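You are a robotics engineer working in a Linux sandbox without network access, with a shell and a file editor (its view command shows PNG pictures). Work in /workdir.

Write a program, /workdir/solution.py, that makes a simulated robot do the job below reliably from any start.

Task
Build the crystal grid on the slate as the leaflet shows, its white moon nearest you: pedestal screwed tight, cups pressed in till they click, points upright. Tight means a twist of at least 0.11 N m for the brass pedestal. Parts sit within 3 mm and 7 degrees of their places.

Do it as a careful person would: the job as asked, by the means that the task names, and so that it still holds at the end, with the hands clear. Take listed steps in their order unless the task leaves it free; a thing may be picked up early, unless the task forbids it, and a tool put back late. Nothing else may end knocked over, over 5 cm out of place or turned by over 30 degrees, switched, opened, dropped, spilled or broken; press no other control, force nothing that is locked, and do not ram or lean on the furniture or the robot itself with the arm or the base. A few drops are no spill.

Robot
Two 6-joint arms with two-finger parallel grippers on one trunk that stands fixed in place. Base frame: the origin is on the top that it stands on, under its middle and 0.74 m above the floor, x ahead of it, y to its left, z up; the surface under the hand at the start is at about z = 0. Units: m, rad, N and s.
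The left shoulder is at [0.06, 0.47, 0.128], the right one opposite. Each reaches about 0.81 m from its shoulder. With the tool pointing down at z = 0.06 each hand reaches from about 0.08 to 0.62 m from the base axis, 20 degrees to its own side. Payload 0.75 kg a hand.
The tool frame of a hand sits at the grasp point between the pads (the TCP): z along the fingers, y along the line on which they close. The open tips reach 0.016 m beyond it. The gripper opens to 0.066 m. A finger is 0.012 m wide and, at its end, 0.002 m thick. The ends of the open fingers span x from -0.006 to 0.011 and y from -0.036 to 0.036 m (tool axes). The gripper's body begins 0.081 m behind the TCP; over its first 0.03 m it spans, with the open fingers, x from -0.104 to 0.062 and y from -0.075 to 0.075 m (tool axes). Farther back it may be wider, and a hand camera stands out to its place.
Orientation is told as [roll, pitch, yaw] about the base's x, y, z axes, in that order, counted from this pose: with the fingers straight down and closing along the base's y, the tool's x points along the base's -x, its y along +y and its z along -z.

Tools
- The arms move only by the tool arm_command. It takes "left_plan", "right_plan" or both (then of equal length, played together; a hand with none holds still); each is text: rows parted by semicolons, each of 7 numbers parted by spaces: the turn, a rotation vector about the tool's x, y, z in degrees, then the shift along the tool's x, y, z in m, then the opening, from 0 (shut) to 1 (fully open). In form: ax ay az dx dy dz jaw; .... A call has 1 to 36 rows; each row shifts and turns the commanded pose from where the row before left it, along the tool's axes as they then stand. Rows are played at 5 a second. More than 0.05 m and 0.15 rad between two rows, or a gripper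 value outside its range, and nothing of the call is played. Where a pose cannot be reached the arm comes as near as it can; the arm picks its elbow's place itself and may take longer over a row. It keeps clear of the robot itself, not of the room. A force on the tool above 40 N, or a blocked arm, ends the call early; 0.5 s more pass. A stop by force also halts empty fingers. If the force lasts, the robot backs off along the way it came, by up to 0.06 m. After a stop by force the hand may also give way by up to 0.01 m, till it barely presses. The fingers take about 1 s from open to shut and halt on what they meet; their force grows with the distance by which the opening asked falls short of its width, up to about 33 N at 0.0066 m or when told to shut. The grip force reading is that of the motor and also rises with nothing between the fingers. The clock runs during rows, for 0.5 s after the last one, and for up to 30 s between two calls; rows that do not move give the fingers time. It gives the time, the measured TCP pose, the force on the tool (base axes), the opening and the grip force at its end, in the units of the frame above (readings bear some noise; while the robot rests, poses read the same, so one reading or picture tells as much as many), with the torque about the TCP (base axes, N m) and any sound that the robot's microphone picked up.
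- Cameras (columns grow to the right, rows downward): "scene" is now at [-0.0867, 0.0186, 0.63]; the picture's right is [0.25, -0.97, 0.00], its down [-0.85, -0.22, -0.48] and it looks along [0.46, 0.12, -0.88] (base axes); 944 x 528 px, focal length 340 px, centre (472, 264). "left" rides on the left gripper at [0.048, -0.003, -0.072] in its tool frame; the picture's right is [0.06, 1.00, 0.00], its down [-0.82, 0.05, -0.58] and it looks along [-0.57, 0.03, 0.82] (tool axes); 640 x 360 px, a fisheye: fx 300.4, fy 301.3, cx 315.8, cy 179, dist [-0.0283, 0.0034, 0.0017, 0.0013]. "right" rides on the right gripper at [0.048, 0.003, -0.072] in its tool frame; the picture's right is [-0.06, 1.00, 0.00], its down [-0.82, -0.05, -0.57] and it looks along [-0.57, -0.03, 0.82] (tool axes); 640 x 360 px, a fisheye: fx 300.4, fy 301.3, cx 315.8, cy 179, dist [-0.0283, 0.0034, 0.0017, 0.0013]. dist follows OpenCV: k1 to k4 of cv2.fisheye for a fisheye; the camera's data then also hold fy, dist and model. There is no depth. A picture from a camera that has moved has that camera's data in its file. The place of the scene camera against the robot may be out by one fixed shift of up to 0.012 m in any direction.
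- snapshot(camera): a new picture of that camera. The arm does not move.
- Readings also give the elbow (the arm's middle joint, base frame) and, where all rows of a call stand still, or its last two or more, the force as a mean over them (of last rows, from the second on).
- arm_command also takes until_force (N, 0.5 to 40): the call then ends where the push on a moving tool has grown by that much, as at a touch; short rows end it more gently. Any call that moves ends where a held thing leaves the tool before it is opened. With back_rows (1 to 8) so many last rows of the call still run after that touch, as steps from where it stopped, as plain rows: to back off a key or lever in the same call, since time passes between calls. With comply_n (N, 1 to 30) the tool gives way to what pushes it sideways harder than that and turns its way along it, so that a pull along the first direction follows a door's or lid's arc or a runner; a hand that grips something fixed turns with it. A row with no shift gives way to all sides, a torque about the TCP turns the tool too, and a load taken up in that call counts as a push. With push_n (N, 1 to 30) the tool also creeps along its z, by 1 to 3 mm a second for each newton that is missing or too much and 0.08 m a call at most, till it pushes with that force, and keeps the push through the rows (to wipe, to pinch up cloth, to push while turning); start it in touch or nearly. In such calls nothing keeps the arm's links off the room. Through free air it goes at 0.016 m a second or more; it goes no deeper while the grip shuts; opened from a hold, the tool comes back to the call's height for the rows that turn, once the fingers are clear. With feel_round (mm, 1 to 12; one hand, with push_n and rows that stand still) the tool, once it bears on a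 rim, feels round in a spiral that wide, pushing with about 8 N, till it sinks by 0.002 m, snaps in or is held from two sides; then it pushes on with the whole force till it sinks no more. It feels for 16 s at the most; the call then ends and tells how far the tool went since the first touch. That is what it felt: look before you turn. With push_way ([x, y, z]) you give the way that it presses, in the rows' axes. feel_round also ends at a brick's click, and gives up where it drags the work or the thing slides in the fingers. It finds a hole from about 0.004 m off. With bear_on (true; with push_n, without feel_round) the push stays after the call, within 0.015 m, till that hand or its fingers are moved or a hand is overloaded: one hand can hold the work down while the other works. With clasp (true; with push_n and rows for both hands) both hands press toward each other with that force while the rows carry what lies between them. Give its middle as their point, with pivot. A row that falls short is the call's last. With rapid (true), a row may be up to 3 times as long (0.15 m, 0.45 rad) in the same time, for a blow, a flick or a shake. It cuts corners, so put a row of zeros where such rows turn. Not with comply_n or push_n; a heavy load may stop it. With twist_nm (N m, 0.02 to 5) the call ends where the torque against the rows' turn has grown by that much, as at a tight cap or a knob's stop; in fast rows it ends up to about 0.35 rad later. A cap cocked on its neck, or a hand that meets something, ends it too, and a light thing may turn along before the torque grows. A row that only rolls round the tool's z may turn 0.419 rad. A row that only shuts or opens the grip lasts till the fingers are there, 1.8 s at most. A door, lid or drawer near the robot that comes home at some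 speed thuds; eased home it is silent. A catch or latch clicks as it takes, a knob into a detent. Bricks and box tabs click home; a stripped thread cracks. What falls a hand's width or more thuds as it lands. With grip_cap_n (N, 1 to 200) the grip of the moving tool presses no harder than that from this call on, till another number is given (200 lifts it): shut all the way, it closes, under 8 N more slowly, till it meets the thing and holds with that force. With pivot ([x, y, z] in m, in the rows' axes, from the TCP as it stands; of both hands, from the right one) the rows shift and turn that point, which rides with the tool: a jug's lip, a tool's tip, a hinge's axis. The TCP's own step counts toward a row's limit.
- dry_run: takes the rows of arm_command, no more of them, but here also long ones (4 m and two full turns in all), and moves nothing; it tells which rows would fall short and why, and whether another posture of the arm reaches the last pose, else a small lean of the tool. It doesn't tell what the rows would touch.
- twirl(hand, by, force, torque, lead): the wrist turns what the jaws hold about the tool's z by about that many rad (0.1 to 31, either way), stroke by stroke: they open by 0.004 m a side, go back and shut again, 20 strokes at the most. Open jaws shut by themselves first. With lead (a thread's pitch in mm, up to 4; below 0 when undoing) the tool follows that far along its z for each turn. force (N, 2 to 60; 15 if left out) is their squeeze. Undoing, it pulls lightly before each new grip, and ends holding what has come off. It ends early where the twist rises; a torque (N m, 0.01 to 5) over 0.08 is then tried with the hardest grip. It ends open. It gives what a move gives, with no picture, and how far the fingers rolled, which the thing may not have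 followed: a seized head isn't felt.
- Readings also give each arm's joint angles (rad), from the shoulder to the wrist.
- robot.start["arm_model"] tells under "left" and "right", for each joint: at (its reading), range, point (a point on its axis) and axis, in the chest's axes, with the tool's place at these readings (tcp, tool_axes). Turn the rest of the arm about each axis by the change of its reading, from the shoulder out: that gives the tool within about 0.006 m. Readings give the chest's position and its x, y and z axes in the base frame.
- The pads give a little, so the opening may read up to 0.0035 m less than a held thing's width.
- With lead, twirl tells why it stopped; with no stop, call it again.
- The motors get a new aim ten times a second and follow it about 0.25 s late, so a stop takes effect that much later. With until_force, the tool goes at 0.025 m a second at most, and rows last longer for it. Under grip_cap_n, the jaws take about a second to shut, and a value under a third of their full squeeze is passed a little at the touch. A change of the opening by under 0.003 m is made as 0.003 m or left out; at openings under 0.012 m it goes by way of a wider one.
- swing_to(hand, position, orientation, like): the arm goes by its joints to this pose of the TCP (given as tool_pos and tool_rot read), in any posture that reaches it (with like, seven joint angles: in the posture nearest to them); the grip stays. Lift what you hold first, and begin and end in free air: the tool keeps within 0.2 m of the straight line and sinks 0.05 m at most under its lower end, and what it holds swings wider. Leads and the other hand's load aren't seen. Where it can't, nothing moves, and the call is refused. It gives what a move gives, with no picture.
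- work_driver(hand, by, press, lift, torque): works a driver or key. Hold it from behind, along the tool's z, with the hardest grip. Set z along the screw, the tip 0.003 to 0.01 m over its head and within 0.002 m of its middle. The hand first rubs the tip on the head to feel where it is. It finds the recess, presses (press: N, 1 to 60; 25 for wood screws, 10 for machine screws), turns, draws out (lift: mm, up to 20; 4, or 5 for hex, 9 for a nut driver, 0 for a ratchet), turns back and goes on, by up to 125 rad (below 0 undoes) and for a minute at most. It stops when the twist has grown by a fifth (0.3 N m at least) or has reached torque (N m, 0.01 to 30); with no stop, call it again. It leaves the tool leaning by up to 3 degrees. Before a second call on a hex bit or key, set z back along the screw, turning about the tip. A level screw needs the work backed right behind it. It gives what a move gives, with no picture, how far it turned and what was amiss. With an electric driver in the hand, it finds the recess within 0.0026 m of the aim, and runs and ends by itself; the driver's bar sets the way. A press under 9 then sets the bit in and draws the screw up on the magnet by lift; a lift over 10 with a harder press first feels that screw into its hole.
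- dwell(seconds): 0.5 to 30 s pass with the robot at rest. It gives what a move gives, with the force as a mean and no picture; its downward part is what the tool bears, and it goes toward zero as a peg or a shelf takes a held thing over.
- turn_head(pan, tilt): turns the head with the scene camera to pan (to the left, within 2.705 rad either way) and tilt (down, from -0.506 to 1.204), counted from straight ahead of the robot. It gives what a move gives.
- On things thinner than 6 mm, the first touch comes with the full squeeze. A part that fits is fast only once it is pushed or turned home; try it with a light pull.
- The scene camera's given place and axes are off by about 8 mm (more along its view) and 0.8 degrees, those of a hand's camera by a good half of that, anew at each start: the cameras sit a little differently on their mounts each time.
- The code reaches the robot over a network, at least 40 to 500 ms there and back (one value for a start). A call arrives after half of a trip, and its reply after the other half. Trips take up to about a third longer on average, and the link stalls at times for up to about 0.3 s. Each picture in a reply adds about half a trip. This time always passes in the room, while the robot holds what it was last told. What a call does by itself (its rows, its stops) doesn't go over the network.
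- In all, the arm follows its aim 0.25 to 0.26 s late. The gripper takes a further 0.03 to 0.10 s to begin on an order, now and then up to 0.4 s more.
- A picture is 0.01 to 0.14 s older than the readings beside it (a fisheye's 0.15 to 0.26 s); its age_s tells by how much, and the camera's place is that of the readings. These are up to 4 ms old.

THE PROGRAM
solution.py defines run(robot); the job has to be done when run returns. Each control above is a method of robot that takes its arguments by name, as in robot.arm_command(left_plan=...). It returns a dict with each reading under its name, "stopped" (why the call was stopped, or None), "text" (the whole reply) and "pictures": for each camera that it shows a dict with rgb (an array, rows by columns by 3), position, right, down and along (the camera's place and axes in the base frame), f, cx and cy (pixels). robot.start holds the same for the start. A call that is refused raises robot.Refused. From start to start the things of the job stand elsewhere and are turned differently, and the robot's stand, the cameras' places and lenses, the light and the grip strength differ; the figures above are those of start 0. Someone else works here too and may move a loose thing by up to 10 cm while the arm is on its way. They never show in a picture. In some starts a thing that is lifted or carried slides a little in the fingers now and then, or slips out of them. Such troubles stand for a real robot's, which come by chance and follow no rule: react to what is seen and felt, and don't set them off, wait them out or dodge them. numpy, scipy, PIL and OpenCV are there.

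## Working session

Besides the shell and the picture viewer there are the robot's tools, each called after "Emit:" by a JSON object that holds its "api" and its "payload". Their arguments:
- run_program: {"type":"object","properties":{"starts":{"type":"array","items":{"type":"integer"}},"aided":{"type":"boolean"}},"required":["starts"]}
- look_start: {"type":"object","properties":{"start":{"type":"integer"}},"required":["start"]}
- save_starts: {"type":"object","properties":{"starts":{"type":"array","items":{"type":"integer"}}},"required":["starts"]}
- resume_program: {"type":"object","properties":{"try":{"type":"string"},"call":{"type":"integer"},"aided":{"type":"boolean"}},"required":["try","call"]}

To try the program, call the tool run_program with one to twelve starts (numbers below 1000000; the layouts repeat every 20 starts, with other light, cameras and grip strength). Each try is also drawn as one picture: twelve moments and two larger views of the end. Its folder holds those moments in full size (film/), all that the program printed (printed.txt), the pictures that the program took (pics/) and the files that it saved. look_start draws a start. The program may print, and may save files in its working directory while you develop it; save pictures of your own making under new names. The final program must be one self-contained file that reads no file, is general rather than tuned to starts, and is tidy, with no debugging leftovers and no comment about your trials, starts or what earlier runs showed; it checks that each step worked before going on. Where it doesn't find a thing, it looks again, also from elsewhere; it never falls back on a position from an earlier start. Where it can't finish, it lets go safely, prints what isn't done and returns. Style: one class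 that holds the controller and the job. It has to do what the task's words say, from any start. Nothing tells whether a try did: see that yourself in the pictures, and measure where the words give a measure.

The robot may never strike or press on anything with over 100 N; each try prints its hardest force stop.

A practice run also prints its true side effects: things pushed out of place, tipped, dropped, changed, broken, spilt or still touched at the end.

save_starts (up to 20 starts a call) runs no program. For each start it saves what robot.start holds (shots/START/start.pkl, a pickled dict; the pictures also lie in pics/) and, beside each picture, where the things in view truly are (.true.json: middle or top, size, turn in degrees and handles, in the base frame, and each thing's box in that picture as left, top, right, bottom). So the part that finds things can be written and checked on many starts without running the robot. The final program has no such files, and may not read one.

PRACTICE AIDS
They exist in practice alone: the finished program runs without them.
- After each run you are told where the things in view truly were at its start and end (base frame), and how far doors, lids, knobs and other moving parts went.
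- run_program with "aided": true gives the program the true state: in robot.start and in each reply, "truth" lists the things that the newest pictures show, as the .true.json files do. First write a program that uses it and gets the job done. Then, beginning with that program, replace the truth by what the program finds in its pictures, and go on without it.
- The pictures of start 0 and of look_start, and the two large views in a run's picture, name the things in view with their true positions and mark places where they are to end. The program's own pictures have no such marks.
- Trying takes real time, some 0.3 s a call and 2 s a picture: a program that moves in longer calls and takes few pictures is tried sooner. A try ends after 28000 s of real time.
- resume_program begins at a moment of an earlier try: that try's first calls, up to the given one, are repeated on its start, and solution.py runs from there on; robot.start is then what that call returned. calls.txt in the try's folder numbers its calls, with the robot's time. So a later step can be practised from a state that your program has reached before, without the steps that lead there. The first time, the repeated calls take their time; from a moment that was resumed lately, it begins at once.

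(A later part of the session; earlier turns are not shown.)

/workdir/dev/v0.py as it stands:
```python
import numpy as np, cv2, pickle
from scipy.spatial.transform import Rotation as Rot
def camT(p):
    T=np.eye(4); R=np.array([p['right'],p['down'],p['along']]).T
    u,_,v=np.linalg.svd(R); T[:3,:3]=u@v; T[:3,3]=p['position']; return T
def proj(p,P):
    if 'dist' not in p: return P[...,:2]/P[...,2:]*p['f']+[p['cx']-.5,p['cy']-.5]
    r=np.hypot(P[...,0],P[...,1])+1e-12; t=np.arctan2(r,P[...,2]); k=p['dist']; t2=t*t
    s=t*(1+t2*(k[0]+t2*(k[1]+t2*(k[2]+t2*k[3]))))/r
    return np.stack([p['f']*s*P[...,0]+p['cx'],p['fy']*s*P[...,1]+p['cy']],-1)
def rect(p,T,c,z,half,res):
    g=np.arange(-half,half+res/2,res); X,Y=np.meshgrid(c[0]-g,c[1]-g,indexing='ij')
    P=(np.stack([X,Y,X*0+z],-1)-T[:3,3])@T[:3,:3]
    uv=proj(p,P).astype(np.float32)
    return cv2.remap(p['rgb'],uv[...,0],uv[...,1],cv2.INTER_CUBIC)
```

View /workdir/dev/m1.jpg

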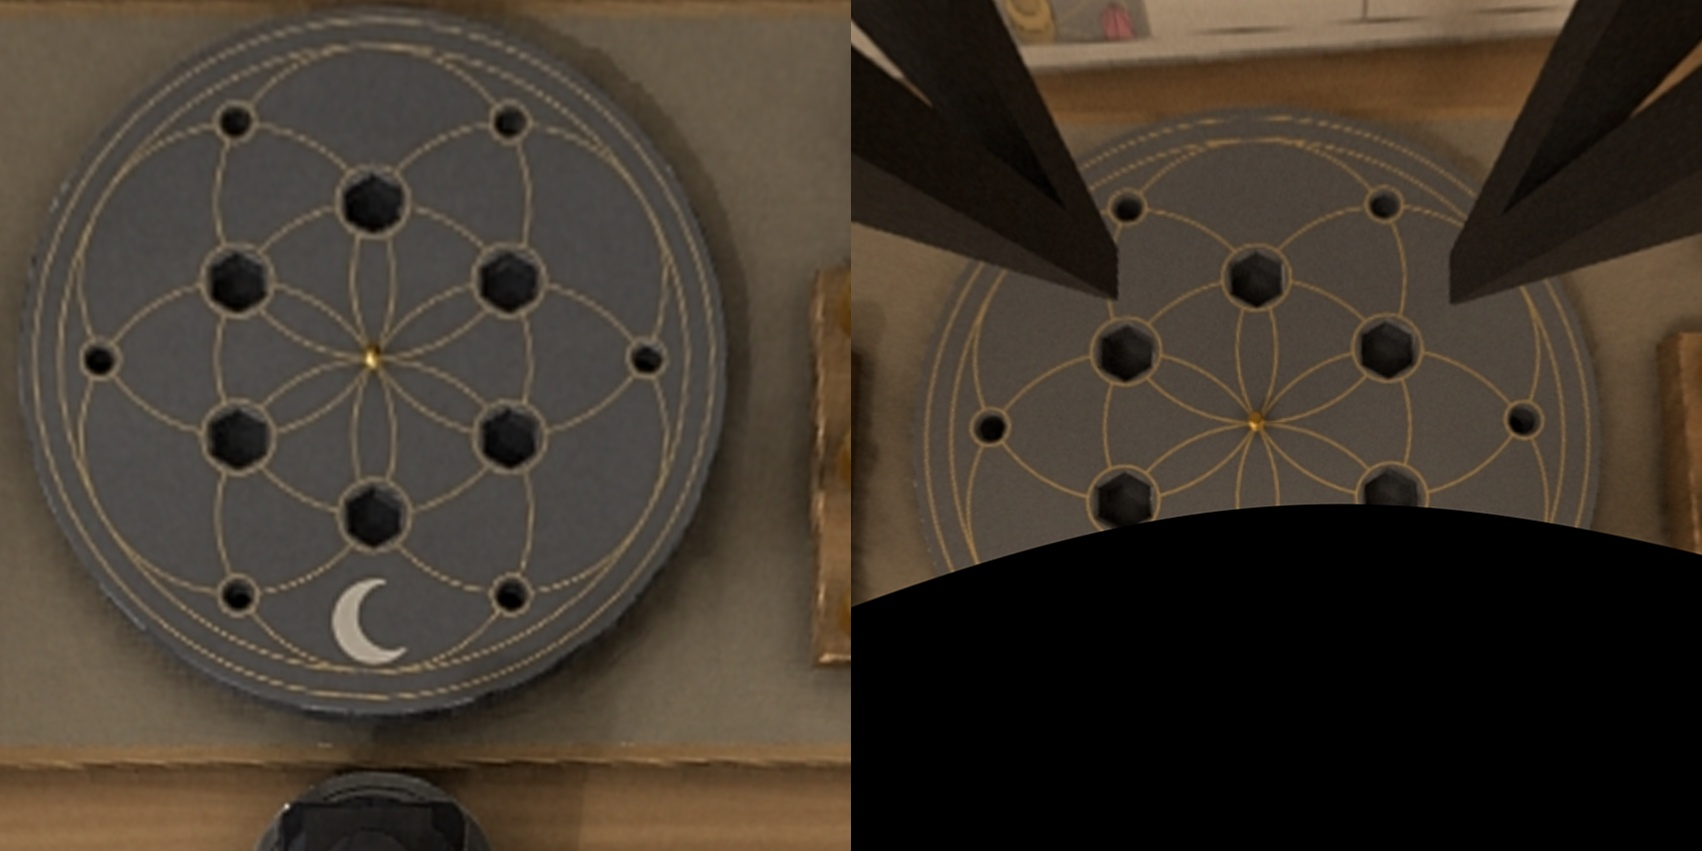

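View /workdir/dev/m2.jpg

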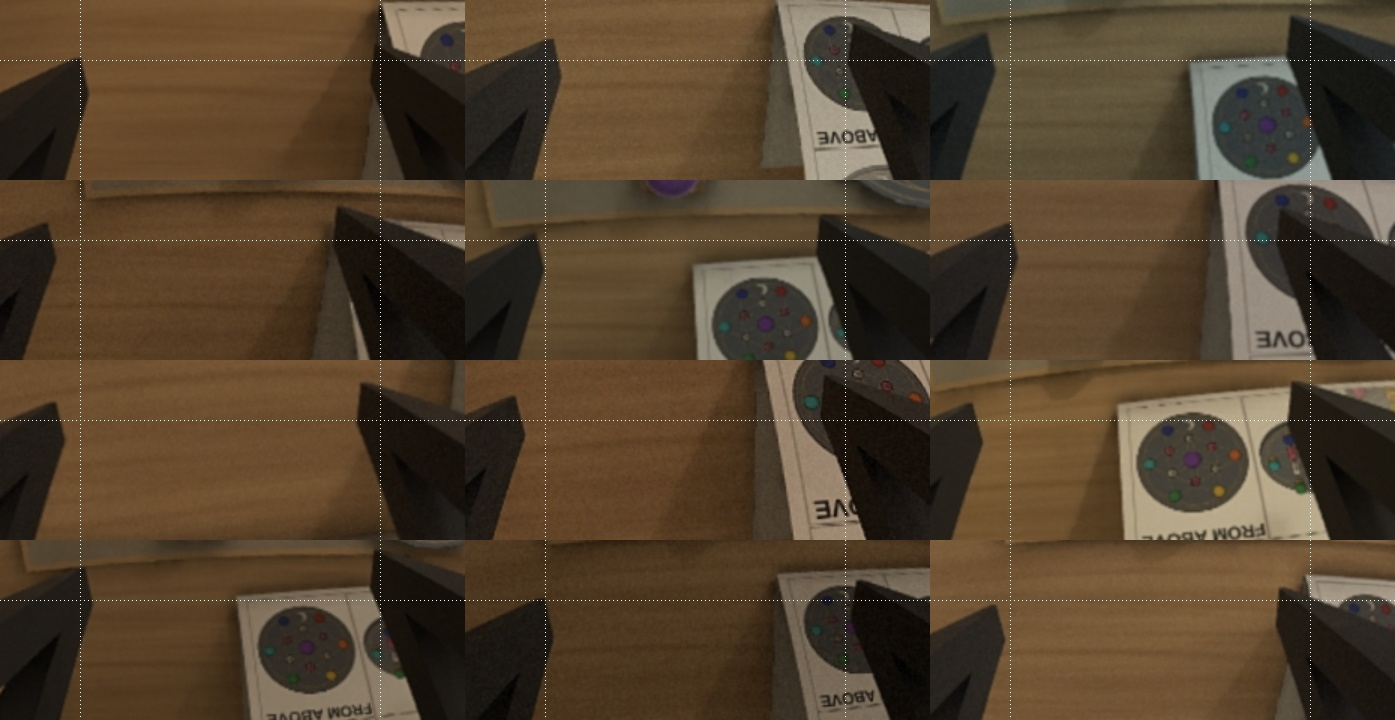

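```bash
cd /workdir && python3 - <<'E'
import pickle
L=pickle.load(open('runs/002_start0/log.pkl','rb'))
print([l for l in L[13][2]['text'].split('\n') if not l.startswith(('left_','right_','chest'))], L[13][2].keys())
E
cat > dev/base0.py <<'E'
import numpy as np, cv2, pickle, time
from scipy.spatial.transform import Rotation as Rot
DOWN=np.diag([-1.,1.,-1.])
def rpy(r): return Rot.from_euler('xyz',r).as_matrix()@DOWN
class X:
    def __init__(s,robot):
        s.r=robot; s.last=dict(robot.start); s.log=[('start',{},robot.start,{})]; s.jaw={'left':1,'right':1}; s.cmd={}
    def call(s,name,**k):
        o=getattr(s.r,name)(**k); s.last.update(o)
        s.log.append((name,k,o,dict(s.cmd)))
        ex=[l for l in o['text'].split('\n') if not l.startswith(('left_','right_','chest','clock','head pan','taken','left joints','right joints'))]
        if ex or o.get('stopped'): print(len(s.log)-1,name,o.get('stopped'),ex)
        return o
    def pose(s,h): return np.array(s.last[h+'_tool_pos']),rpy(s.last[h+'_tool_rot'])
    def swing(s,h,p,r):
        s.cmd[h]=(np.array(p,float),rpy(r))
        return s.call('swing_to',hand=h,position=list(p),orientation=list(r),like=s.last[h+'_joint angles'])
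    def path(s,h,pts,step=0.04,extra=0,**k):
        rows=[]
        for p,r in pts:
            p0,R0=s.cmd[h]; R1=rpy(r) if np.ndim(r)==1 else r; dp=np.array(p)-p0
            rv=Rot.from_matrix(R0.T@R1).as_rotvec()
            n=int(max(1,np.ceil(np.linalg.norm(dp)/step),np.ceil(np.linalg.norm(rv)/0.14)))
            R=R0
            for i in range(n):
                rows.append(list(np.degrees(rv/n))+list(R.T@dp/n)+[s.jaw[h]]); R=R@Rot.from_rotvec(rv/n).as_matrix()
            s.cmd[h]=(np.array(p,float),R1)
        rows+=[[0]*6+[s.jaw[h]]]*extra
        return s.call('arm_command',**{h+'_plan':'; '.join(' '.join('%.6f'%v for v in r) for r in rows)},**k)
    def go(s,h,p,r,**k): return s.path(h,[(p,r)],**k)
    def snap(s,c): return s.call('snapshot',camera=c)
    def save(s): pickle.dump(s.log,open('log.pkl','wb'))
E
cat dev/base0.py > solution.py; cat >> solution.py <<'E'
def run(robot):
    x=X(robot); rng=np.random.default_rng(int(robot.start['pictures']['scene']['f']*10))
    try:
        x.swing('left',[0.3,0.36,0.2],[0,0,0]); x.swing('right',[0.3,-0.36,0.2],[0,0,0])
        print(robot.dry_run(left_plan='0 0 0 0 0 0.01 1'))
        print(robot.dry_run(left_plan='0 0 0 0 -0.5 0.1 1'))
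        x.call('turn_head',pan=0,tilt=1.1); x.snap('scene')
        for h,g in (('left',1),('right',-1)):
            x.go(h,[0.4,g*0.36,0.3],[0,-0.7,0],extra=2); x.snap(h)
            for j in (0.7,0.4,0.0,1):
                x.jaw[h]=j; x.go(h,*x.cmd[h],extra=2); x.snap(h)
            x.go(h,[0.25,g*0.2,0.15],[0,0,0])
            for i in range(30):
                if i<18:
                    p=[rng.uniform(0.14,0.27),g*rng.uniform(-0.02,0.12),rng.uniform(0.075,0.15)]; yaw=-g*rng.uniform(-0.3,1.5)
                else:
                    p=[rng.uniform(0.14,0.3),g*rng.uniform(0.15,0.33),rng.uniform(0.11,0.16)]; yaw=-g*rng.uniform(0.6,1.6)
                x.go(h,p,[rng.normal()*0.08,rng.normal()*0.08,yaw],extra=2); x.snap(h)
            p=np.array([0.2,g*0.05,0.09]); r=[0,0,-g*0.5]
            x.go(h,p,r)
            for ax in range(3):
                for d in (1,1,1,-1,-1,-1,-1):
                    p=p+np.eye(3)[ax]*d*0.0015; x.go(h,p,r); 
                    if h=='left': x.snap(h)
            x.call('dwell',seconds=3); x.snap(h)
            x.go(h,[0.3,g*0.36,0.2],[0,0,0])
    finally: x.save()
E
```

```text
['clock: 16.0', 'left hand out of reach, approached as far as the arm can: row 4 (row 4: the arm is stretched; short by 0.023 m and 0.0 rad)', "left joints allow a turn about the tool's z of: [4.189, -1.92]", 'head pan, tilt: [0.002, 1.0]'] dict_keys(['stopped', 'text', 'clock', 'left_tool_pos', 'left_tool_rot', 'left_force', 'left_ft_torque', 'left_width', 'left_grasp_force', 'left_joint angles', 'left_elbow', 'left hand out of reach, approached as far as the arm can', 'right_tool_pos', 'right_tool_rot', 'right_force', 'right_ft_torque', 'right_width', 'right_grasp_force', 'right_joint angles', 'right_elbow', "left joints allow a turn about the tool's z of",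 'chest position', 'chest axes', 'head pan, tilt', 'truth', 'pictures'])
```

Emit:
{"api": "run_program", "payload": {"starts": [0,1,2], "aided": true}}

```text
start 0: the program ran to its end; ended at 242 s after 219 calls; force stops 0; side effects: none; picture: runs/003_start0/film.png
truly, at the start (base frame, m): amethyst ball middle [0.323, -0.23, 0.036], turned 90.0 degrees; red stone ball middle [0.176, -0.265, 0.03], turned 90.0 degrees; milky quartz point middle [0.118, 0.34, 0.039], turned 98.0 degrees; orange stone ball middle [0.176, 0.265, 0.03], turned 90.0 degrees; pink calcite point middle [0.183, 0.34, 0.039], turned 115.0 degrees; yellow stone ball middle [0.108, -0.265, 0.03], turned 90.0 degrees; milky quartz point middle [0.248, 0.34, 0.039], turned 132.0 degrees; green stone ball middle [0.108, 0.265, 0.03], turned 90.0 degrees; pink calcite point middle [0.118, -0.34, 0.039], turned 149.0 degrees; teal stone ball middle [0.244, -0.265, 0.03], turned 90.0 degrees; milky quartz point middle [0.183, -0.34, 0.039], turned 166.0 degrees; blue stone ball middle [0.244, 0.265, 0.03], turned 90.0 degrees; pink calcite point middle [0.248, -0.34, 0.039], turned -177.0 degrees; brass pedestal middle [0.323, 0.23, 0.037], turned 90.0 degrees; brass cup middle [0.118, 0.195, 0.025], turned 90.0 degrees; brass cup middle [0.178, 0.195, 0.025], turned 90.0 degrees
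truly, at the end (base frame, m): amethyst ball middle [0.323, -0.23, 0.036], turned 90.0 degrees; red stone ball middle [0.176, -0.265, 0.03], turned 90.0 degrees; milky quartz point middle [0.118, 0.34, 0.039], turned 98.0 degrees; orange stone ball middle [0.176, 0.265, 0.03], turned 90.0 degrees; pink calcite point middle [0.183, 0.34, 0.039], turned 115.0 degrees; yellow stone ball middle [0.108, -0.265, 0.03], turned 90.0 degrees; milky quartz point middle [0.248, 0.34, 0.039], turned 132.0 degrees; green stone ball middle [0.108, 0.265, 0.03], turned 90.0 degrees; pink calcite point middle [0.118, -0.34, 0.039], turned 149.0 degrees; teal stone ball middle [0.244, -0.265, 0.03], turned 90.0 degrees; milky quartz point middle [0.183, -0.34, 0.039], turned 166.0 degrees; blue stone ball middle [0.244, 0.265, 0.03], turned 90.0 degrees; pink calcite point middle [0.248, -0.34, 0.039], turned -177.0 degrees; brass pedestal middle [0.323, 0.23, 0.037], turned 90.0 degrees; brass cup middle [0.118, 0.195, 0.025], turned 90.0 degrees; brass cup middle [0.178, 0.195, 0.025], turned 90.0 degrees
 would fall short': 'row 1 (row 1: the arm is stretched; short by 0.087 m and 0.0 rad; no clear posture reaches the last pose from here)', 'truth': [{'name': 'amethyst ball', 'centre': [0.323, -0.23, 0.036], 'size': [0.044, 0.044, 0.044], 'yaw': 90.0, 'tilt': 0, 'foot_top_z': [0.014, 0.058]}, {'name': 'red stone ball', 'centre': [0.176, -0.265, 0.03], 'size': [0.03, 0.03, 0.03], 'yaw': 90.0, 'tilt': 0, 'foot_top_z': [0.015, 0.045]}, {'name': 'milky quartz point', 'centre': [0.118, 0.34, 0.039], 'size': [0.02, 0.023, 0.056], 'yaw': 98.0, 'tilt': 0, 'foot_top_z': [0.011, 0.067]}, {'name': 'orange stone ball', 'centre': [0.176, 0.265, 0.03], 'size': [0.03, 0.03, 0.03], 'yaw': 90.0, 'tilt':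 0, 'foot_top_z': [0.015, 0.045]}, {'name': 'pink calcite point', 'centre': [0.183, 0.34, 0.039], 'size': [0.02, 0.023, 0.056], 'yaw': 115.0, 'tilt': 0, 'foot_top_z': [0.011, 0.067]}, {'name': 'yellow stone ball', 'centre': [0.108, -0.265, 0.03], 'size': [0.03, 0.03, 0.03], 'yaw': 90.0, 'tilt': 0, 'foot_top_z': [0.015, 0.045]}, {'name': 'milky quartz point', 'centre': [0.248, 0.34, 0.039], 'size': [0.02, 0.023, 0.056], 'yaw': 132.0, 'tilt': 0, 'foot_top_z': [0.011, 0.067]}, {'name': 'green stone ball', 'centre': [0.108, 0.265, 0.03], 'size': [0.03, 0.03, 0.03], 'yaw': 90.0, 'tilt': 0, 'foot_top_z': [0.015, 0.045]}, {'name': 'pink calcite point', 'centre': [0.118, -0.34, 0.039], 'size': [0.02, 0.023, 0.056], 'yaw': 149.0, 'tilt': 0, 'foot_top_z': [0.011, 0.067]}, {'name': 'teal stone ball', 'centre': [0.244, -0.265, 0.03], 'size': [0.03, 0.03, 0.03], 'yaw': 90.0, 'tilt': 0, 'foot_top_z': [0.015, 0.045]}, {'name': 'milky quartz point', 'centre': [0.183, -0.34, 0.039], 'size': [0.02, 0.023, 0.056], 'yaw': 166.0, 'tilt': 0, 'foot_top_z': [0.011, 0.067]}, {'name': 'blue stone ball', 'centre': [0.244, 0.265, 0.03], 'size': [0.03, 0.03, 0.03], 'yaw': 90.0, 'tilt': 0, 'foot_top_z': [0.015, 0.045]}, {'name': 'pink calcite point', 'centre': [0.248, -0.34, 0.039], 'size': [0.02, 0.023, 0.056], 'yaw': -177.0, 'tilt': 0, 'foot_top_z': [0.011, 0.067]}, {'name': 'brass pedestal', 'centre': [0.323, 0.23, 0.037], 'size': [0.034, 0.034, 0.055], 'yaw': 90.0, 'tilt': 0, 'foot_top_z': [0.009, 0.064]}, {'name': 'brass cup', 'centre': [0.118, 0.195, 0.025], 'size': [0.024, 0.024, 0.024], 'yaw': 90.0, 'tilt': 0, 'foot_top_z': [0.013, 0.037]}, {'name': 'brass cup', 'centre': [0.178, 0.195, 0.025], 'size': [0.024, 0.024, 0.024], 'yaw': 90.0, 'tilt': 0, 'foot_top_z': [0.013, 0.037]}], 'pictures':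 {}}

start 1: the program ran to its end; ended at 205 s after 219 calls; force stops 0; side effects: none; picture: runs/003_start1/film.png
truly, at the start (base frame, m): amethyst ball middle [0.323, -0.23, 0.036], turned 90.0 degrees; red stone ball middle [0.176, -0.265, 0.03], turned 90.0 degrees; milky quartz point middle [0.118, 0.34, 0.039], turned 98.0 degrees; orange stone ball middle [0.176, 0.265, 0.03], turned 90.0 degrees; pink calcite point middle [0.183, 0.34, 0.039], turned 115.0 degrees; yellow stone ball middle [0.108, -0.265, 0.03], turned 90.0 degrees; milky quartz point middle [0.248, 0.34, 0.039], turned 132.0 degrees; green stone ball middle [0.108, 0.265, 0.03], turned 90.0 degrees; pink calcite point middle [0.118, -0.34, 0.039], turned 149.0 degrees; teal stone ball middle [0.244, -0.265, 0.03], turned 90.0 degrees; milky quartz point middle [0.183, -0.34, 0.039], turned 166.0 degrees; blue stone ball middle [0.244, 0.265, 0.03], turned 90.0 degrees; pink calcite point middle [0.248, -0.34, 0.039], turned -177.0 degrees; brass pedestal middle [0.323, 0.23, 0.037], turned 90.0 degrees; brass cup middle [0.118, 0.195, 0.025], turned 90.0 degrees; brass cup middle [0.178, 0.195, 0.025], turned 90.0 degrees
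truly, at the end (base frame, m): amethyst ball middle [0.323, -0.23, 0.036], turned 90.0 degrees; red stone ball middle [0.176, -0.265, 0.03], turned 90.0 degrees; milky quartz point middle [0.118, 0.34, 0.039], turned 98.0 degrees; orange stone ball middle [0.176, 0.265, 0.03], turned 90.0 degrees; pink calcite point middle [0.183, 0.34, 0.039], turned 115.0 degrees; yellow stone ball middle [0.108, -0.265, 0.03], turned 90.0 degrees; milky quartz point middle [0.248, 0.34, 0.039], turned 132.0 degrees; green stone ball middle [0.108, 0.265, 0.03], turned 90.0 degrees; pink calcite point middle [0.118, -0.34, 0.039], turned 149.0 degrees; teal stone ball middle [0.244, -0.265, 0.03], turned 90.0 degrees; milky quartz point middle [0.183, -0.34, 0.039], turned 166.0 degrees; blue stone ball middle [0.244, 0.265, 0.03], turned 90.0 degrees; pink calcite point middle [0.248, -0.34, 0.039], turned -177.0 degrees; brass pedestal middle [0.323, 0.23, 0.037], turned 90.0 degrees; brass cup middle [0.118, 0.195, 0.025], turned 90.0 degrees; brass cup middle [0.178, 0.195, 0.025], turned 90.0 degrees
 would fall short': 'row 1 (row 1: the arm is stretched; short by 0.088 m and 0.0 rad; no clear posture reaches the last pose from here)', 'truth': [{'name': 'amethyst ball', 'centre': [0.323, -0.23, 0.036], 'size': [0.044, 0.044, 0.044], 'yaw': 90.0, 'tilt': 0, 'foot_top_z': [0.014, 0.058]}, {'name': 'red stone ball', 'centre': [0.176, -0.265, 0.03], 'size': [0.03, 0.03, 0.03], 'yaw': 90.0, 'tilt': 0, 'foot_top_z': [0.015, 0.045]}, {'name': 'milky quartz point', 'centre': [0.118, 0.34, 0.039], 'size': [0.02, 0.023, 0.056], 'yaw': 98.0, 'tilt': 0, 'foot_top_z': [0.011, 0.067]}, {'name': 'orange stone ball', 'centre': [0.176, 0.265, 0.03], 'size': [0.03, 0.03, 0.03], 'yaw': 90.0, 'tilt':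 0, 'foot_top_z': [0.015, 0.045]}, {'name': 'pink calcite point', 'centre': [0.183, 0.34, 0.039], 'size': [0.02, 0.023, 0.056], 'yaw': 115.0, 'tilt': 0, 'foot_top_z': [0.011, 0.067]}, {'name': 'yellow stone ball', 'centre': [0.108, -0.265, 0.03], 'size': [0.03, 0.03, 0.03], 'yaw': 90.0, 'tilt': 0, 'foot_top_z': [0.015, 0.045]}, {'name': 'milky quartz point', 'centre': [0.248, 0.34, 0.039], 'size': [0.02, 0.023, 0.056], 'yaw': 132.0, 'tilt': 0, 'foot_top_z': [0.011, 0.067]}, {'name': 'green stone ball', 'centre': [0.108, 0.265, 0.03], 'size': [0.03, 0.03, 0.03], 'yaw': 90.0, 'tilt': 0, 'foot_top_z': [0.015, 0.045]}, {'name': 'pink calcite point', 'centre': [0.118, -0.34, 0.039], 'size': [0.02, 0.023, 0.056], 'yaw': 149.0, 'tilt': 0, 'foot_top_z': [0.011, 0.067]}, {'name': 'teal stone ball', 'centre': [0.244, -0.265, 0.03], 'size': [0.03, 0.03, 0.03], 'yaw': 90.0, 'tilt': 0, 'foot_top_z': [0.015, 0.045]}, {'name': 'milky quartz point', 'centre': [0.183, -0.34, 0.039], 'size': [0.02, 0.023, 0.056], 'yaw': 166.0, 'tilt': 0, 'foot_top_z': [0.011, 0.067]}, {'name': 'blue stone ball', 'centre': [0.244, 0.265, 0.03], 'size': [0.03, 0.03, 0.03], 'yaw': 90.0, 'tilt': 0, 'foot_top_z': [0.015, 0.045]}, {'name': 'pink calcite point', 'centre': [0.248, -0.34, 0.039], 'size': [0.02, 0.023, 0.056], 'yaw': -177.0, 'tilt': 0, 'foot_top_z': [0.011, 0.067]}, {'name': 'brass pedestal', 'centre': [0.323, 0.23, 0.037], 'size': [0.034, 0.034, 0.055], 'yaw': 90.0, 'tilt': 0, 'foot_top_z': [0.009, 0.064]}, {'name': 'brass cup', 'centre': [0.118, 0.195, 0.025], 'size': [0.024, 0.024, 0.024], 'yaw': 90.0, 'tilt': 0, 'foot_top_z': [0.013, 0.037]}, {'name': 'brass cup', 'centre': [0.178, 0.195, 0.025], 'size': [0.024, 0.024, 0.024], 'yaw': 90.0, 'tilt': 0, 'foot_top_z': [0.013, 0.037]}], 'pictures':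 {}}

start 2: the program ran to its end; ended at 221 s after 219 calls; force stops 0; side effects: none; picture: runs/003_start2/film.png
truly, at the start (base frame, m): amethyst ball middle [0.323, -0.23, 0.036], turned 90.0 degrees; red stone ball middle [0.176, -0.265, 0.03], turned 90.0 degrees; milky quartz point middle [0.118, 0.34, 0.039], turned 98.0 degrees; orange stone ball middle [0.176, 0.265, 0.03], turned 90.0 degrees; pink calcite point middle [0.183, 0.34, 0.039], turned 115.0 degrees; yellow stone ball middle [0.108, -0.265, 0.03], turned 90.0 degrees; milky quartz point middle [0.248, 0.34, 0.039], turned 132.0 degrees; green stone ball middle [0.108, 0.265, 0.03], turned 90.0 degrees; pink calcite point middle [0.118, -0.34, 0.039], turned 149.0 degrees; teal stone ball middle [0.244, -0.265, 0.03], turned 90.0 degrees; milky quartz point middle [0.183, -0.34, 0.039], turned 166.0 degrees; blue stone ball middle [0.244, 0.265, 0.03], turned 90.0 degrees; pink calcite point middle [0.248, -0.34, 0.039], turned -177.0 degrees; brass pedestal middle [0.323, 0.23, 0.037], turned 90.0 degrees; brass cup middle [0.118, 0.195, 0.025], turned 90.0 degrees; brass cup middle [0.178, 0.195, 0.025], turned 90.0 degrees
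truly, at the end (base frame, m): amethyst ball middle [0.323, -0.23, 0.036], turned 90.0 degrees; red stone ball middle [0.176, -0.265, 0.03], turned 90.0 degrees; milky quartz point middle [0.118, 0.34, 0.039], turned 98.0 degrees; orange stone ball middle [0.176, 0.265, 0.03], turned 90.0 degrees; pink calcite point middle [0.183, 0.34, 0.039], turned 115.0 degrees; yellow stone ball middle [0.108, -0.265, 0.03], turned 90.0 degrees; milky quartz point middle [0.248, 0.34, 0.039], turned 132.0 degrees; green stone ball middle [0.108, 0.265, 0.03], turned 90.0 degrees; pink calcite point middle [0.118, -0.34, 0.039], turned 149.0 degrees; teal stone ball middle [0.244, -0.265, 0.03], turned 90.0 degrees; milky quartz point middle [0.183, -0.34, 0.039], turned 166.0 degrees; blue stone ball middle [0.244, 0.265, 0.03], turned 90.0 degrees; pink calcite point middle [0.248, -0.34, 0.039], turned -177.0 degrees; brass pedestal middle [0.323, 0.23, 0.037], turned 90.0 degrees; brass cup middle [0.118, 0.195, 0.025], turned 90.0 degrees; brass cup middle [0.178, 0.195, 0.025], turned 90.0 degrees
 would fall short': 'row 1 (row 1: the arm is stretched; short by 0.088 m and 0.0 rad; no clear posture reaches the last pose from here)', 'truth': [{'name': 'amethyst ball', 'centre': [0.323, -0.23, 0.036], 'size': [0.044, 0.044, 0.044], 'yaw': 90.0, 'tilt': 0, 'foot_top_z': [0.014, 0.058]}, {'name': 'red stone ball', 'centre': [0.176, -0.265, 0.03], 'size': [0.03, 0.03, 0.03], 'yaw': 90.0, 'tilt': 0, 'foot_top_z': [0.015, 0.045]}, {'name': 'milky quartz point', 'centre': [0.118, 0.34, 0.039], 'size': [0.02, 0.023, 0.056], 'yaw': 98.0, 'tilt': 0, 'foot_top_z': [0.011, 0.067]}, {'name': 'orange stone ball', 'centre': [0.176, 0.265, 0.03], 'size': [0.03, 0.03, 0.03], 'yaw': 90.0, 'tilt':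 0, 'foot_top_z': [0.015, 0.045]}, {'name': 'pink calcite point', 'centre': [0.183, 0.34, 0.039], 'size': [0.02, 0.023, 0.056], 'yaw': 115.0, 'tilt': 0, 'foot_top_z': [0.011, 0.067]}, {'name': 'yellow stone ball', 'centre': [0.108, -0.265, 0.03], 'size': [0.03, 0.03, 0.03], 'yaw': 90.0, 'tilt': 0, 'foot_top_z': [0.015, 0.045]}, {'name': 'milky quartz point', 'centre': [0.248, 0.34, 0.039], 'size': [0.02, 0.023, 0.056], 'yaw': 132.0, 'tilt': 0, 'foot_top_z': [0.011, 0.067]}, {'name': 'green stone ball', 'centre': [0.108, 0.265, 0.03], 'size': [0.03, 0.03, 0.03], 'yaw': 90.0, 'tilt': 0, 'foot_top_z': [0.015, 0.045]}, {'name': 'pink calcite point', 'centre': [0.118, -0.34, 0.039], 'size': [0.02, 0.023, 0.056], 'yaw': 149.0, 'tilt': 0, 'foot_top_z': [0.011, 0.067]}, {'name': 'teal stone ball', 'centre': [0.244, -0.265, 0.03], 'size': [0.03, 0.03, 0.03], 'yaw': 90.0, 'tilt': 0, 'foot_top_z': [0.015, 0.045]}, {'name': 'milky quartz point', 'centre': [0.183, -0.34, 0.039], 'size': [0.02, 0.023, 0.056], 'yaw': 166.0, 'tilt': 0, 'foot_top_z': [0.011, 0.067]}, {'name': 'blue stone ball', 'centre': [0.244, 0.265, 0.03], 'size': [0.03, 0.03, 0.03], 'yaw': 90.0, 'tilt': 0, 'foot_top_z': [0.015, 0.045]}, {'name': 'pink calcite point', 'centre': [0.248, -0.34, 0.039], 'size': [0.02, 0.023, 0.056], 'yaw': -177.0, 'tilt': 0, 'foot_top_z': [0.011, 0.067]}, {'name': 'brass pedestal', 'centre': [0.323, 0.23, 0.037], 'size': [0.034, 0.034, 0.055], 'yaw': 90.0, 'tilt': 0, 'foot_top_z': [0.009, 0.064]}, {'name': 'brass cup', 'centre': [0.118, 0.195, 0.025], 'size': [0.024, 0.024, 0.024], 'yaw': 90.0, 'tilt': 0, 'foot_top_z': [0.013, 0.037]}, {'name': 'brass cup', 'centre': [0.178, 0.195, 0.025], 'size': [0.024, 0.024, 0.024], 'yaw': 90.0, 'tilt': 0, 'foot_top_z': [0.013, 0.037]}], 'pictures':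 {}}
```

```bash
cd /workdir && cat >> dev/v0.py <<'E'
def rays(p,uv):
    if 'dist' not in p:
        d=np.concatenate([(uv-[p['cx']-.5,p['cy']-.5])/p['f'],np.ones(uv.shape[:-1]+(1,))],-1)
        return d/np.linalg.norm(d,axis=-1,keepdims=True)
    m=(uv-[p['cx'],p['cy']])/[p['f'],p['fy']]; r=np.linalg.norm(m,axis=-1)+1e-12; t=r.copy(); k=p['dist']
    for _ in range(6):
        t2=t*t; t=r/(1+t2*(k[0]+t2*(k[1]+t2*(k[2]+t2*k[3]))))
    return np.concatenate([m*(np.sin(t)/r)[...,None],np.cos(t)[...,None]],-1)
def se3(x):
    T=np.eye(4); T[:3,:3]=cv2.Rodrigues(np.array(x[3:6],float))[0]; T[:3,3]=x[:3]; return T
def vec(T): return np.r_[T[:3,3],Rot.from_matrix(T[:3,:3]).as_rotvec()]
inv=np.linalg.inv
def ridges(p,sig=1.2):
    f=p['rgb'].astype(np.float32)
    g=f[...,0]+0.5*f[...,1]-0.7*f[...,2]
    g=cv2.GaussianBlur(g,(0,0),sig)
    d=lambda a,b:cv2.Sobel(g,cv2.CV_32F,a,b,ksize=3)
    gx,gy,xx,yy,xy=d(1,0)/8,d(0,1)/8,d(2,0)/4,d(0,2)/4,d(1,1)/4
    h=np.sqrt((xx-yy)**2/4+xy*xy); l1=(xx+yy)/2-h; l2=(xx+yy)/2+h
    a=0.5*np.arctan2(-2*xy,yy-xx); nx,ny=np.cos(a),np.sin(a)
    t=-(gx*nx+gy*ny)/np.minimum(l1,-1e-6)
    s=-l1/(cv2.GaussianBlur(f.mean(2),(0,0),3)+15)
    c=f[...,0]-f[...,2]; warm=cv2.GaussianBlur(c,(0,0),1.0)-cv2.GaussianBlur(c,(0,0),4)
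    ok=(np.abs(t)<0.55)&(s>0.03)&(np.abs(l2)<-0.45*l1)&(warm>1)
    ok[:3]=ok[-3:]=False; ok[:,:3]=ok[:,-3:]=False
    v,u=np.nonzero(ok); n=np.c_[nx[ok],ny[ok]]
    return np.c_[u,v]+n*t[ok][:,None],n,s[ok]
def circles(g):
    a=np.arange(6)*np.pi/3; e=np.c_[np.cos(a),np.sin(a)]; b=a+np.pi/6; e2=np.c_[np.cos(b),np.sin(b)]
    C=[[0,0,g[0]],[0,0,g[1]],[0,0,g[2]]]+[[*(g[6]*k),g[7]] for k in e]+[[*(g[8]*k),g[3]] for k in e]+[[*(g[5]*k),g[4]] for k in e2]
    return np.array(C)
G0=np.array([0.062,0.124,0.134,0.0145,0.0083,0.1074,0.062,0.062,0.062])
def plane(T,d):
    w=d@T[:3,:3].T; return T[:2,3]-w[:,:2]*(T[2,3]/np.minimum(w[:,2:],-1e-3))
def slate_match(T,D,C):
    d,dn,dt=D
    q=plane(T,d); idx=np.nonzero(np.hypot(*q.T)<0.15)[0]; q=q[idx]
    qn=plane(T,dn[idx])-q; qt=plane(T,dt[idx])-q; qt/=np.linalg.norm(qt,axis=1,keepdims=True)
    v=q[:,None]-C[None,:,:2]; r=np.linalg.norm(v,axis=2); v/=r[...,None]
    cost=np.abs(r-C[:,2])+0.05*np.maximum(np.abs((v*qt[:,None]).sum(2))-0.25,0)
    j=cost.argmin(1); i=np.arange(len(j)); sc=np.abs(qn[:,0]*qt[:,1]-qn[:,1]*qt[:,0])
    second=np.partition(np.abs(r-C[:,2]),1,axis=1)[:,1]
    return idx,j,sc,cost[i,j]/sc,second/sc
def slate_res(T,d,Cj,sc):
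    return (np.linalg.norm(plane(T,d)-Cj[:,:2],axis=1)-Cj[:,2])/sc
def prep(p):
    uv,n,s=ridges(p,1.2 if 'dist' in p else 0.7)
    return (rays(p,uv),rays(p,uv+n),rays(p,uv+n[:,::-1]*[1,-1])),uv
def refine(T,D,C,ks=(10,7,5,3,2,1.5,1,0.7,0.5,0.5)):
    for k in ks:
        idx,j,sc,c,sec=slate_match(T,D,C); m=(c<4*k)&((sec>4)|(k>1)); idx,j,sc=idx[m],j[m],sc[m]
        r=slate_res(T,D[0][idx],C[j],sc); w=1/(1+(c[m]/k)**2)
        J=np.array([(slate_res(T@se3(e*1e-6),D[0][idx],C[j],sc)-r)/1e-6 for e in np.eye(6)]).T
        A=J*w[:,None]; H=A.T@A
        T=T@se3(-np.linalg.solve(H+np.diag([1e4]*3+[1e3]*3)*k*k*3,A.T@(r*w)))
    return T,int((np.abs(r)<0.7).sum()),np.median(np.abs(r)),H
def coarse(T,D,C,yaws=(-0.1,-0.05,0,0.05,0.1),rng=0.06):
    res=0.002; n=int((0.14+rng)/res); m=int(0.14/res); out=[]
    q=plane(T,D[0]); im=np.zeros((2*n+1,2*n+1),np.float32); k=np.round(q/res).astype(int)+n; k=k[((k>=0)&(k<=2*n)).all(1)]
    im[k[:,1],k[:,0]]=1; im=cv2.GaussianBlur(im,(0,0),1)
    for y in yaws:
        t=np.zeros((2*m+1,2*m+1),np.float32); R=se3([0,0,0,0,0,y])[:2,:2]
        for c in C: cv2.circle(t,tuple(np.round((R@c[:2]/res+m)*16).astype(int)),int(c[2]/res*16),1,1,cv2.LINE_8,4)
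        t=cv2.GaussianBlur(t,(0,0),0.7)-cv2.GaussianBlur(t,(0,0),3)
        s=cv2.matchTemplate(im,t,cv2.TM_CCORR); _,v,_,l=cv2.minMaxLoc(s)
        out.append((v,inv(se3([(l[0]+m-n)*res,(l[1]+m-n)*res,0,0,0,y]))@T))
    out.sort(key=lambda a:-a[0]); return [o[1] for o in out]
DOWN=np.diag([-1.,1.,-1.])
def toolT(o,h):
    T=np.eye(4); T[:3,:3]=Rot.from_euler('xyz',o[h+'_tool_rot']).as_matrix()@DOWN; T[:3,3]=o[h+'_tool_pos']; return T
E
cat > dev/a1.py <<'E'
import sys; sys.path.insert(0,'dev')
from v0 import *; from mont import mont
np.set_printoptions(precision=1,suppress=True,linewidth=200)
S=se3([0.213,0,0.025,0,0,0]); C=circles(G0)
for s in range(3):
    L=pickle.load(open(f'runs/003_start{s}/log.pkl','rb')); out=[]; last={}
    for i,(n,k,o,cmd) in enumerate(L):
        last.update(o)
        if n!='snapshot': continue
        h=k['camera']; p=o['pictures'][h]
        if h!='scene' and p['position'][2]>0.29: continue
        D,uv=prep(p); T0=inv(S)@camT(p)
        best=max((refine(T,D,C) for T in coarse(T0,D,C)[:3]),key=lambda a:a[1])
        T,ninl,med,H=refine(best[0],D,C)
        out.append(dict(i=i,h=h,T=T,n=ninl,H=H,D=D,uv=uv,p={a:b for a,b in p.items() if a!='rgb'},o={a:b for a,b in last.items() if a not in('pictures','truth')},cmd=cmd))
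        if s==0 and len(out)<34 or h=='scene': print(s,i,h,len(uv),ninl,round(med,2),vec(camT(p)@inv(T))*[1e3,1e3,1e3,57.3,57.3,57.3],p['position']*1e3)
    print([a['n'] for a in out])
    pickle.dump(out,open(f'dev/cal{s}.pkl','wb'))
print(o.keys(), L[-2][2].keys())
E
time python3 dev/a1.py
```

```text
0 4 scene 10505 508 0.08 [226.  -23.   11.2  -0.6   0.1  -0.8] [-86.7   0.1 628. ]
0 17 left 5274 2429 0.26 [213.    6.1  22.3  -0.1   4.5   1.5] [178.5  47.7 183.5]
0 19 left 5524 2615 0.23 [211.3   9.8  18.3   0.3   4.7   1.5] [171.   56.4 190.5]
0 21 left 5444 2871 0.15 [216.8   6.9  19.8   0.1   4.4   2. ] [125.5  86.8 144.1]
0 23 left 5436 2996 0.17 [212.8   5.   23.1  -0.3   4.7   1. ] [153.7  11.3 173.4]
0 25 left 5392 2373 0.12 [215.9   8.9  17.3   0.2   4.3   2.1] [125.8 134.1 175.8]
0 27 left 4904 2464 0.17 [212.6   0.8  28.5  -1.1   4.4   1.7] [241.6 124.3 172.6]
0 29 left 5615 2638 0.15 [213.1   9.1  18.6   0.4   4.7   1.1] [117.7  17.4 181.7]
0 31 left 4926 2116 0.14 [214.1   5.4  27.2  -0.6   4.5   0.7] [224.2 -12.8 175.1]
0 33 left 5132 2458 0.2 [212.1   9.3  17.8   0.4   4.8   1. ] [121.7  12.3 172.8]
0 35 left 5699 2477 0.14 [214.   10.6  18.7   0.4   4.8   0.6] [103.7 -37.3 191.5]
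0 37 left 5576 2558 0.16 [214.5   5.1  25.3  -0.4   4.5   1.3] [201.3  19.1 175.4]
0 39 left 5218 2382 0.25 [211.3   9.4  18.5   0.2   4.6   1.4] [155.8  36.6 167.4]
0 41 left 5594 2084 0.16 [215.9   9.   16.6   0.2   4.3   1.9] [110.6 109.2 198.5]
0 43 left 5826 2488 0.17 [215.9   8.7  17.9   0.3   4.4   1.8] [112.7  72.5 174.2]
0 45 left 4726 2333 0.16 [213.6   6.6  21.3  -0.3   4.5   2.2] [201.4 160.4 167.5]
0 47 left 5258 2317 0.15 [217.3   9.1  17.2   0.2   4.3   1.9] [104.4  82.7 184.5]
0 49 left 5273 2444 0.35 [216.8   7.   21.6   0.1   4.4   1.9] [176.1  31.9 141.8]
0 51 left 5464 2577 0.17 [210.4   7.5  19.1   0.1   4.7   1.2] [132.6  65.3 202. ]
0 53 left 2428 173 0.09 [215.6  -9.5  40.   -2.8   3.7   2.2] [248.4 352.3 219.6]
0 55 left 4210 1062 0.12 [209.9   5.6  17.   -0.4   4.5   1.7] [153.4 297.1 209.7]
0 57 left 3406 792 0.12 [208.2  -3.3  29.5  -2.    4.5   1.6] [205.5 325.9 230. ]
0 59 left 3747 1203 0.1 [211.5   1.7  25.1  -1.2   4.5   1.9] [193.3 258.8 202.4]
0 61 left 4559 1673 0.08 [215.9   3.8  20.8  -0.6   4.2   2.1] [158.6 201.  184.3]
0 63 left 3336 662 0.11 [210.7   1.2  20.7  -0.9   4.5   1.5] [154.5 324.1 212.7]
0 65 left 3744 845 0.1 [216.   -3.5  31.3  -1.8   4.1   2. ] [222.7 278.1 171. ]
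0 67 left 4050 1050 0.14 [214.1   1.3  24.2  -1.1   4.3   2. ] [203.3 272.4 187.1]
0 69 left 2938 743 0.09 [214.5   2.3  21.2  -1.1   4.4   2. ] [128.8 328.1 183.4]
0 71 left 4148 1585 0.08 [208.6  -4.1  35.4  -2.1   4.4   1.4] [278.4 202.9 210.6]
0 73 left 3615 916 0.07 [212.   -6.2  34.5  -2.3   4.2   1.5] [256.8 254.2 216. ]
0 75 left 2992 476 0.09 [212.3  -6.8  37.1  -2.5   4.    1.8] [281.7 302.3 212.5]
0 78 left 5516 2718 0.17 [216.3   6.3  20.7   0.    4.5   1.9] [156.8  73.9 154.7]
0 80 left 5530 2702 0.18 [216.2   6.6  20.8   0.    4.5   1.9] [156.9  73.6 154.5]
[508, 2429, 2615, 2871, 2996, 2373, 2464, 2638, 2116, 2458, 2477, 2558, 2382, 2084, 2488, 2333, 2317, 2444, 2577, 173, 1062, 792, 1203, 1673, 662, 845, 1050, 743, 1585, 916, 476, 2718, 2702, 2687, 2681, 2703, 2653, 2644, 2637, 2658, 2750, 2739, 2723, 2677, 2697, 2647, 2706, 2682, 2711, 2688, 2670, 2673, 2755, 2379, 2851, 2699, 2373, 2194, 2395, 2565, 2881, 2328, 2686, 2665, 2710, 2919, 2572, 2657, 2796, 2924, 2848, 428, 767, 628, 721, 910, 1156, 499, 788, 855, 347, 322, 332, 2765]
1 4 scene 9930 638 0.08 [217.1   0.2  23.5  -0.   -0.3   0.5] [-86.6  -0.1 628.3]
[638, 2536, 2852, 2437, 2064, 2596, 2376, 2212, 2464, 2716, 1995, 2858, 2736, 2446, 2546, 2429, 2630, 2458, 2639, 269, 605, 763, 1653, 1107, 815, 580, 382, 1422, 585, 1079, 757, 2739, 2779, 2779, 2732, 2826, 2780, 2746, 2754, 2750, 2781, 2765, 2795, 2796, 2754, 2801, 2804, 2727, 2759, 2776, 2811, 2784, 2821, 2739, 2739, 2840, 2382, 2714, 2731, 2318, 2407, 2719, 2536, 2463, 2531, 2656, 2455, 2641, 2653, 2777, 2453, 455, 1278, 955, 1414, 1202, 271, 549, 975, 1625, 601, 742, 1226, 2803]
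2 4 scene 9816 769 0.08 [212.8  -2.2  19.3  -0.7  -0.2  -0.3] [-86.5  -0.1 628.3]
[769, 2533, 2775, 2648, 2527, 2823, 2858, 2440, 2621, 2583, 3013, 2561, 2612, 2096, 2278, 2985, 2586, 2428, 2858, 1370, 1392, 1006, 1186, 650, 516, 671, 664, 339, 799, 1165, 504, 2807, 2864, 2858, 2854, 2895, 2823, 2846, 2881, 2820, 2816, 2789, 2755, 2837, 2829, 2849, 2815, 2861, 2899, 2892, 2831, 2854, 2876, 2021, 2541, 2733, 2549, 2383, 2584, 2503, 2414, 2598, 2513, 2626, 2319, 1801, 2760, 2661, 2363, 2818, 2366, 505, 1271, 845, 710, 199, 930, 1280, 730, 1044, 1060, 1664, 1083, 2714]
dict_keys(['stopped', 'text', 'clock', 'left_tool_pos', 'left_tool_rot', 'left_force', 'left_ft_torque', 'left_width', 'left_grasp_force', 'left_joint angles', 'left_elbow', 'right_tool_pos', 'right_tool_rot', 'right_force', 'right_ft_torque', 'right_width', 'right_grasp_force', 'right_joint angles', 'right_elbow', "right joints allow a turn about the tool's z of", 'chest position', 'chest axes', 'head pan, tilt', 'truth', 'pictures']) dict_keys(['stopped', 'text', 'taken', 'truth', 'pictures'])
real	1m51.208s
user	1m50.671s
sys	0m0.475s
```

```bash
cd /workdir && cat > dev/a2.py <<'E'
import sys; sys.path.insert(0,'dev')
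from v0 import *
np.set_printoptions(precision=2,suppress=True,linewidth=200)
def lens(p,x):
    p=dict(p); p['f']+=x[0]; p['fy']+=x[0]+x[1]; p['cx']+=x[2]; p['cy']+=x[3]; p['dist']=p['dist']+np.array([x[4],x[5],0,0])*0.01; return p
for s in range(3):
    A=pickle.load(open(f'dev/cal{s}.pkl','rb'))
    for h in ('left','right'):
        B=[a for a in A if a['h']==h and a['n']>1500][:20]
        x=np.zeros(14); gi=[0,1,2,3,4,5,7,8]
        def G(x):
            g=G0.copy(); g[gi]+=x[6:]*1e-3; return g
        for a in B:
            idx,j,sc,c,sec=slate_match(a['T'],a['D'],circles(G0)); m=(c<2.5)&(sec>5); a['m']=(a['uv'][idx[m]],j[m],sc[m])
        def res(a,x,T): 
            uv,j,sc=a['m']; return slate_res(T,rays(lens(a['p'],x),uv),circles(G(x))[j],sc)
        for it in range(8):
            Hs=np.zeros((14,14)); bs=np.zeros(14); keep=[]
            for a in B:
                r=res(a,x,a['T']); w=1/np.sqrt(1+(r/0.2)**2)
                Jx=np.array([(res(a,x+e*1e-3,a['T'])-r)/1e-3 for e in np.eye(14)]).T*w[:,None]
                Jp=np.array([(res(a,x,a['T']@se3(e*1e-6))-r)/1e-6 for e in np.eye(6)]).T*w[:,None]
                Pi=np.linalg.pinv(Jp); Jr=Jx-Jp@(Pi@Jx); Hs+=Jr.T@Jr; bs+=Jr.T@(r*w); keep.append((Pi,Jx,r*w,r))
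            dx=-np.linalg.solve(Hs,bs); x+=dx
            for a,(Pi,Jx,r,_) in zip(B,keep): a['T']=a['T']@se3(-Pi@(r+Jx@dx))
        print(s,h,x[:6],G(x)*1e3,np.median(np.abs(np.concatenate([k[3] for k in keep]))))
        for a in A:
            if a['h']==h:
                p=lens(a['p'],x); uv=[proj(a['p'],d) for d in a['D']]; a['D']=[rays(p,u) for u in uv]; a['lens']=x[:6]
                a['T'],a['n'],_,a['H']=refine(a['T'],a['D'],circles(G(x)),(1,0.5,0.3,0.3,0.2,0.2))
    for a in A: del a['D'],a['uv']
    pickle.dump(A,open(f'dev/calb{s}.pkl','wb'))
E
time python3 dev/a2.py
```

```text
0 left [ 0.51 -0.05  1.18  0.81 -0.09  0.01] [ 61.66 123.62 133.62  14.21   7.72 107.85  62.    61.65  61.92] 0.06116281252559954
0 right [ 0.01 -0.07  1.49  0.79  0.12 -0.08] [ 61.73 123.69 133.69  14.19   7.71 107.88  62.    61.66  61.92] 0.0659410822183168
1 left [ 0.52 -0.09  1.12  0.87 -0.08 -0.02] [ 61.64 123.62 133.62  14.2    7.72 107.88  62.    61.65  61.92] 0.05722972663576111
1 right [ 1.12  0.33  1.    0.59 -0.21  0.03] [ 61.72 123.7  133.7   14.2    7.72 107.89  62.    61.66  61.92] 0.06755742738320282
2 left [ 0.49 -0.16  1.27  0.79 -0.06 -0.01] [ 61.64 123.6  133.6   14.19   7.71 107.86  62.    61.64  61.92] 0.06934927501773674
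2 right [-0.57 -0.34  1.38  0.62  0.29 -0.14] [ 61.72 123.69 133.69  14.19   7.69 107.87  62.    61.66  61.91] 0.06854120605467004
real	0m32.992s
user	0m45.606s
sys	0m1.958s
```

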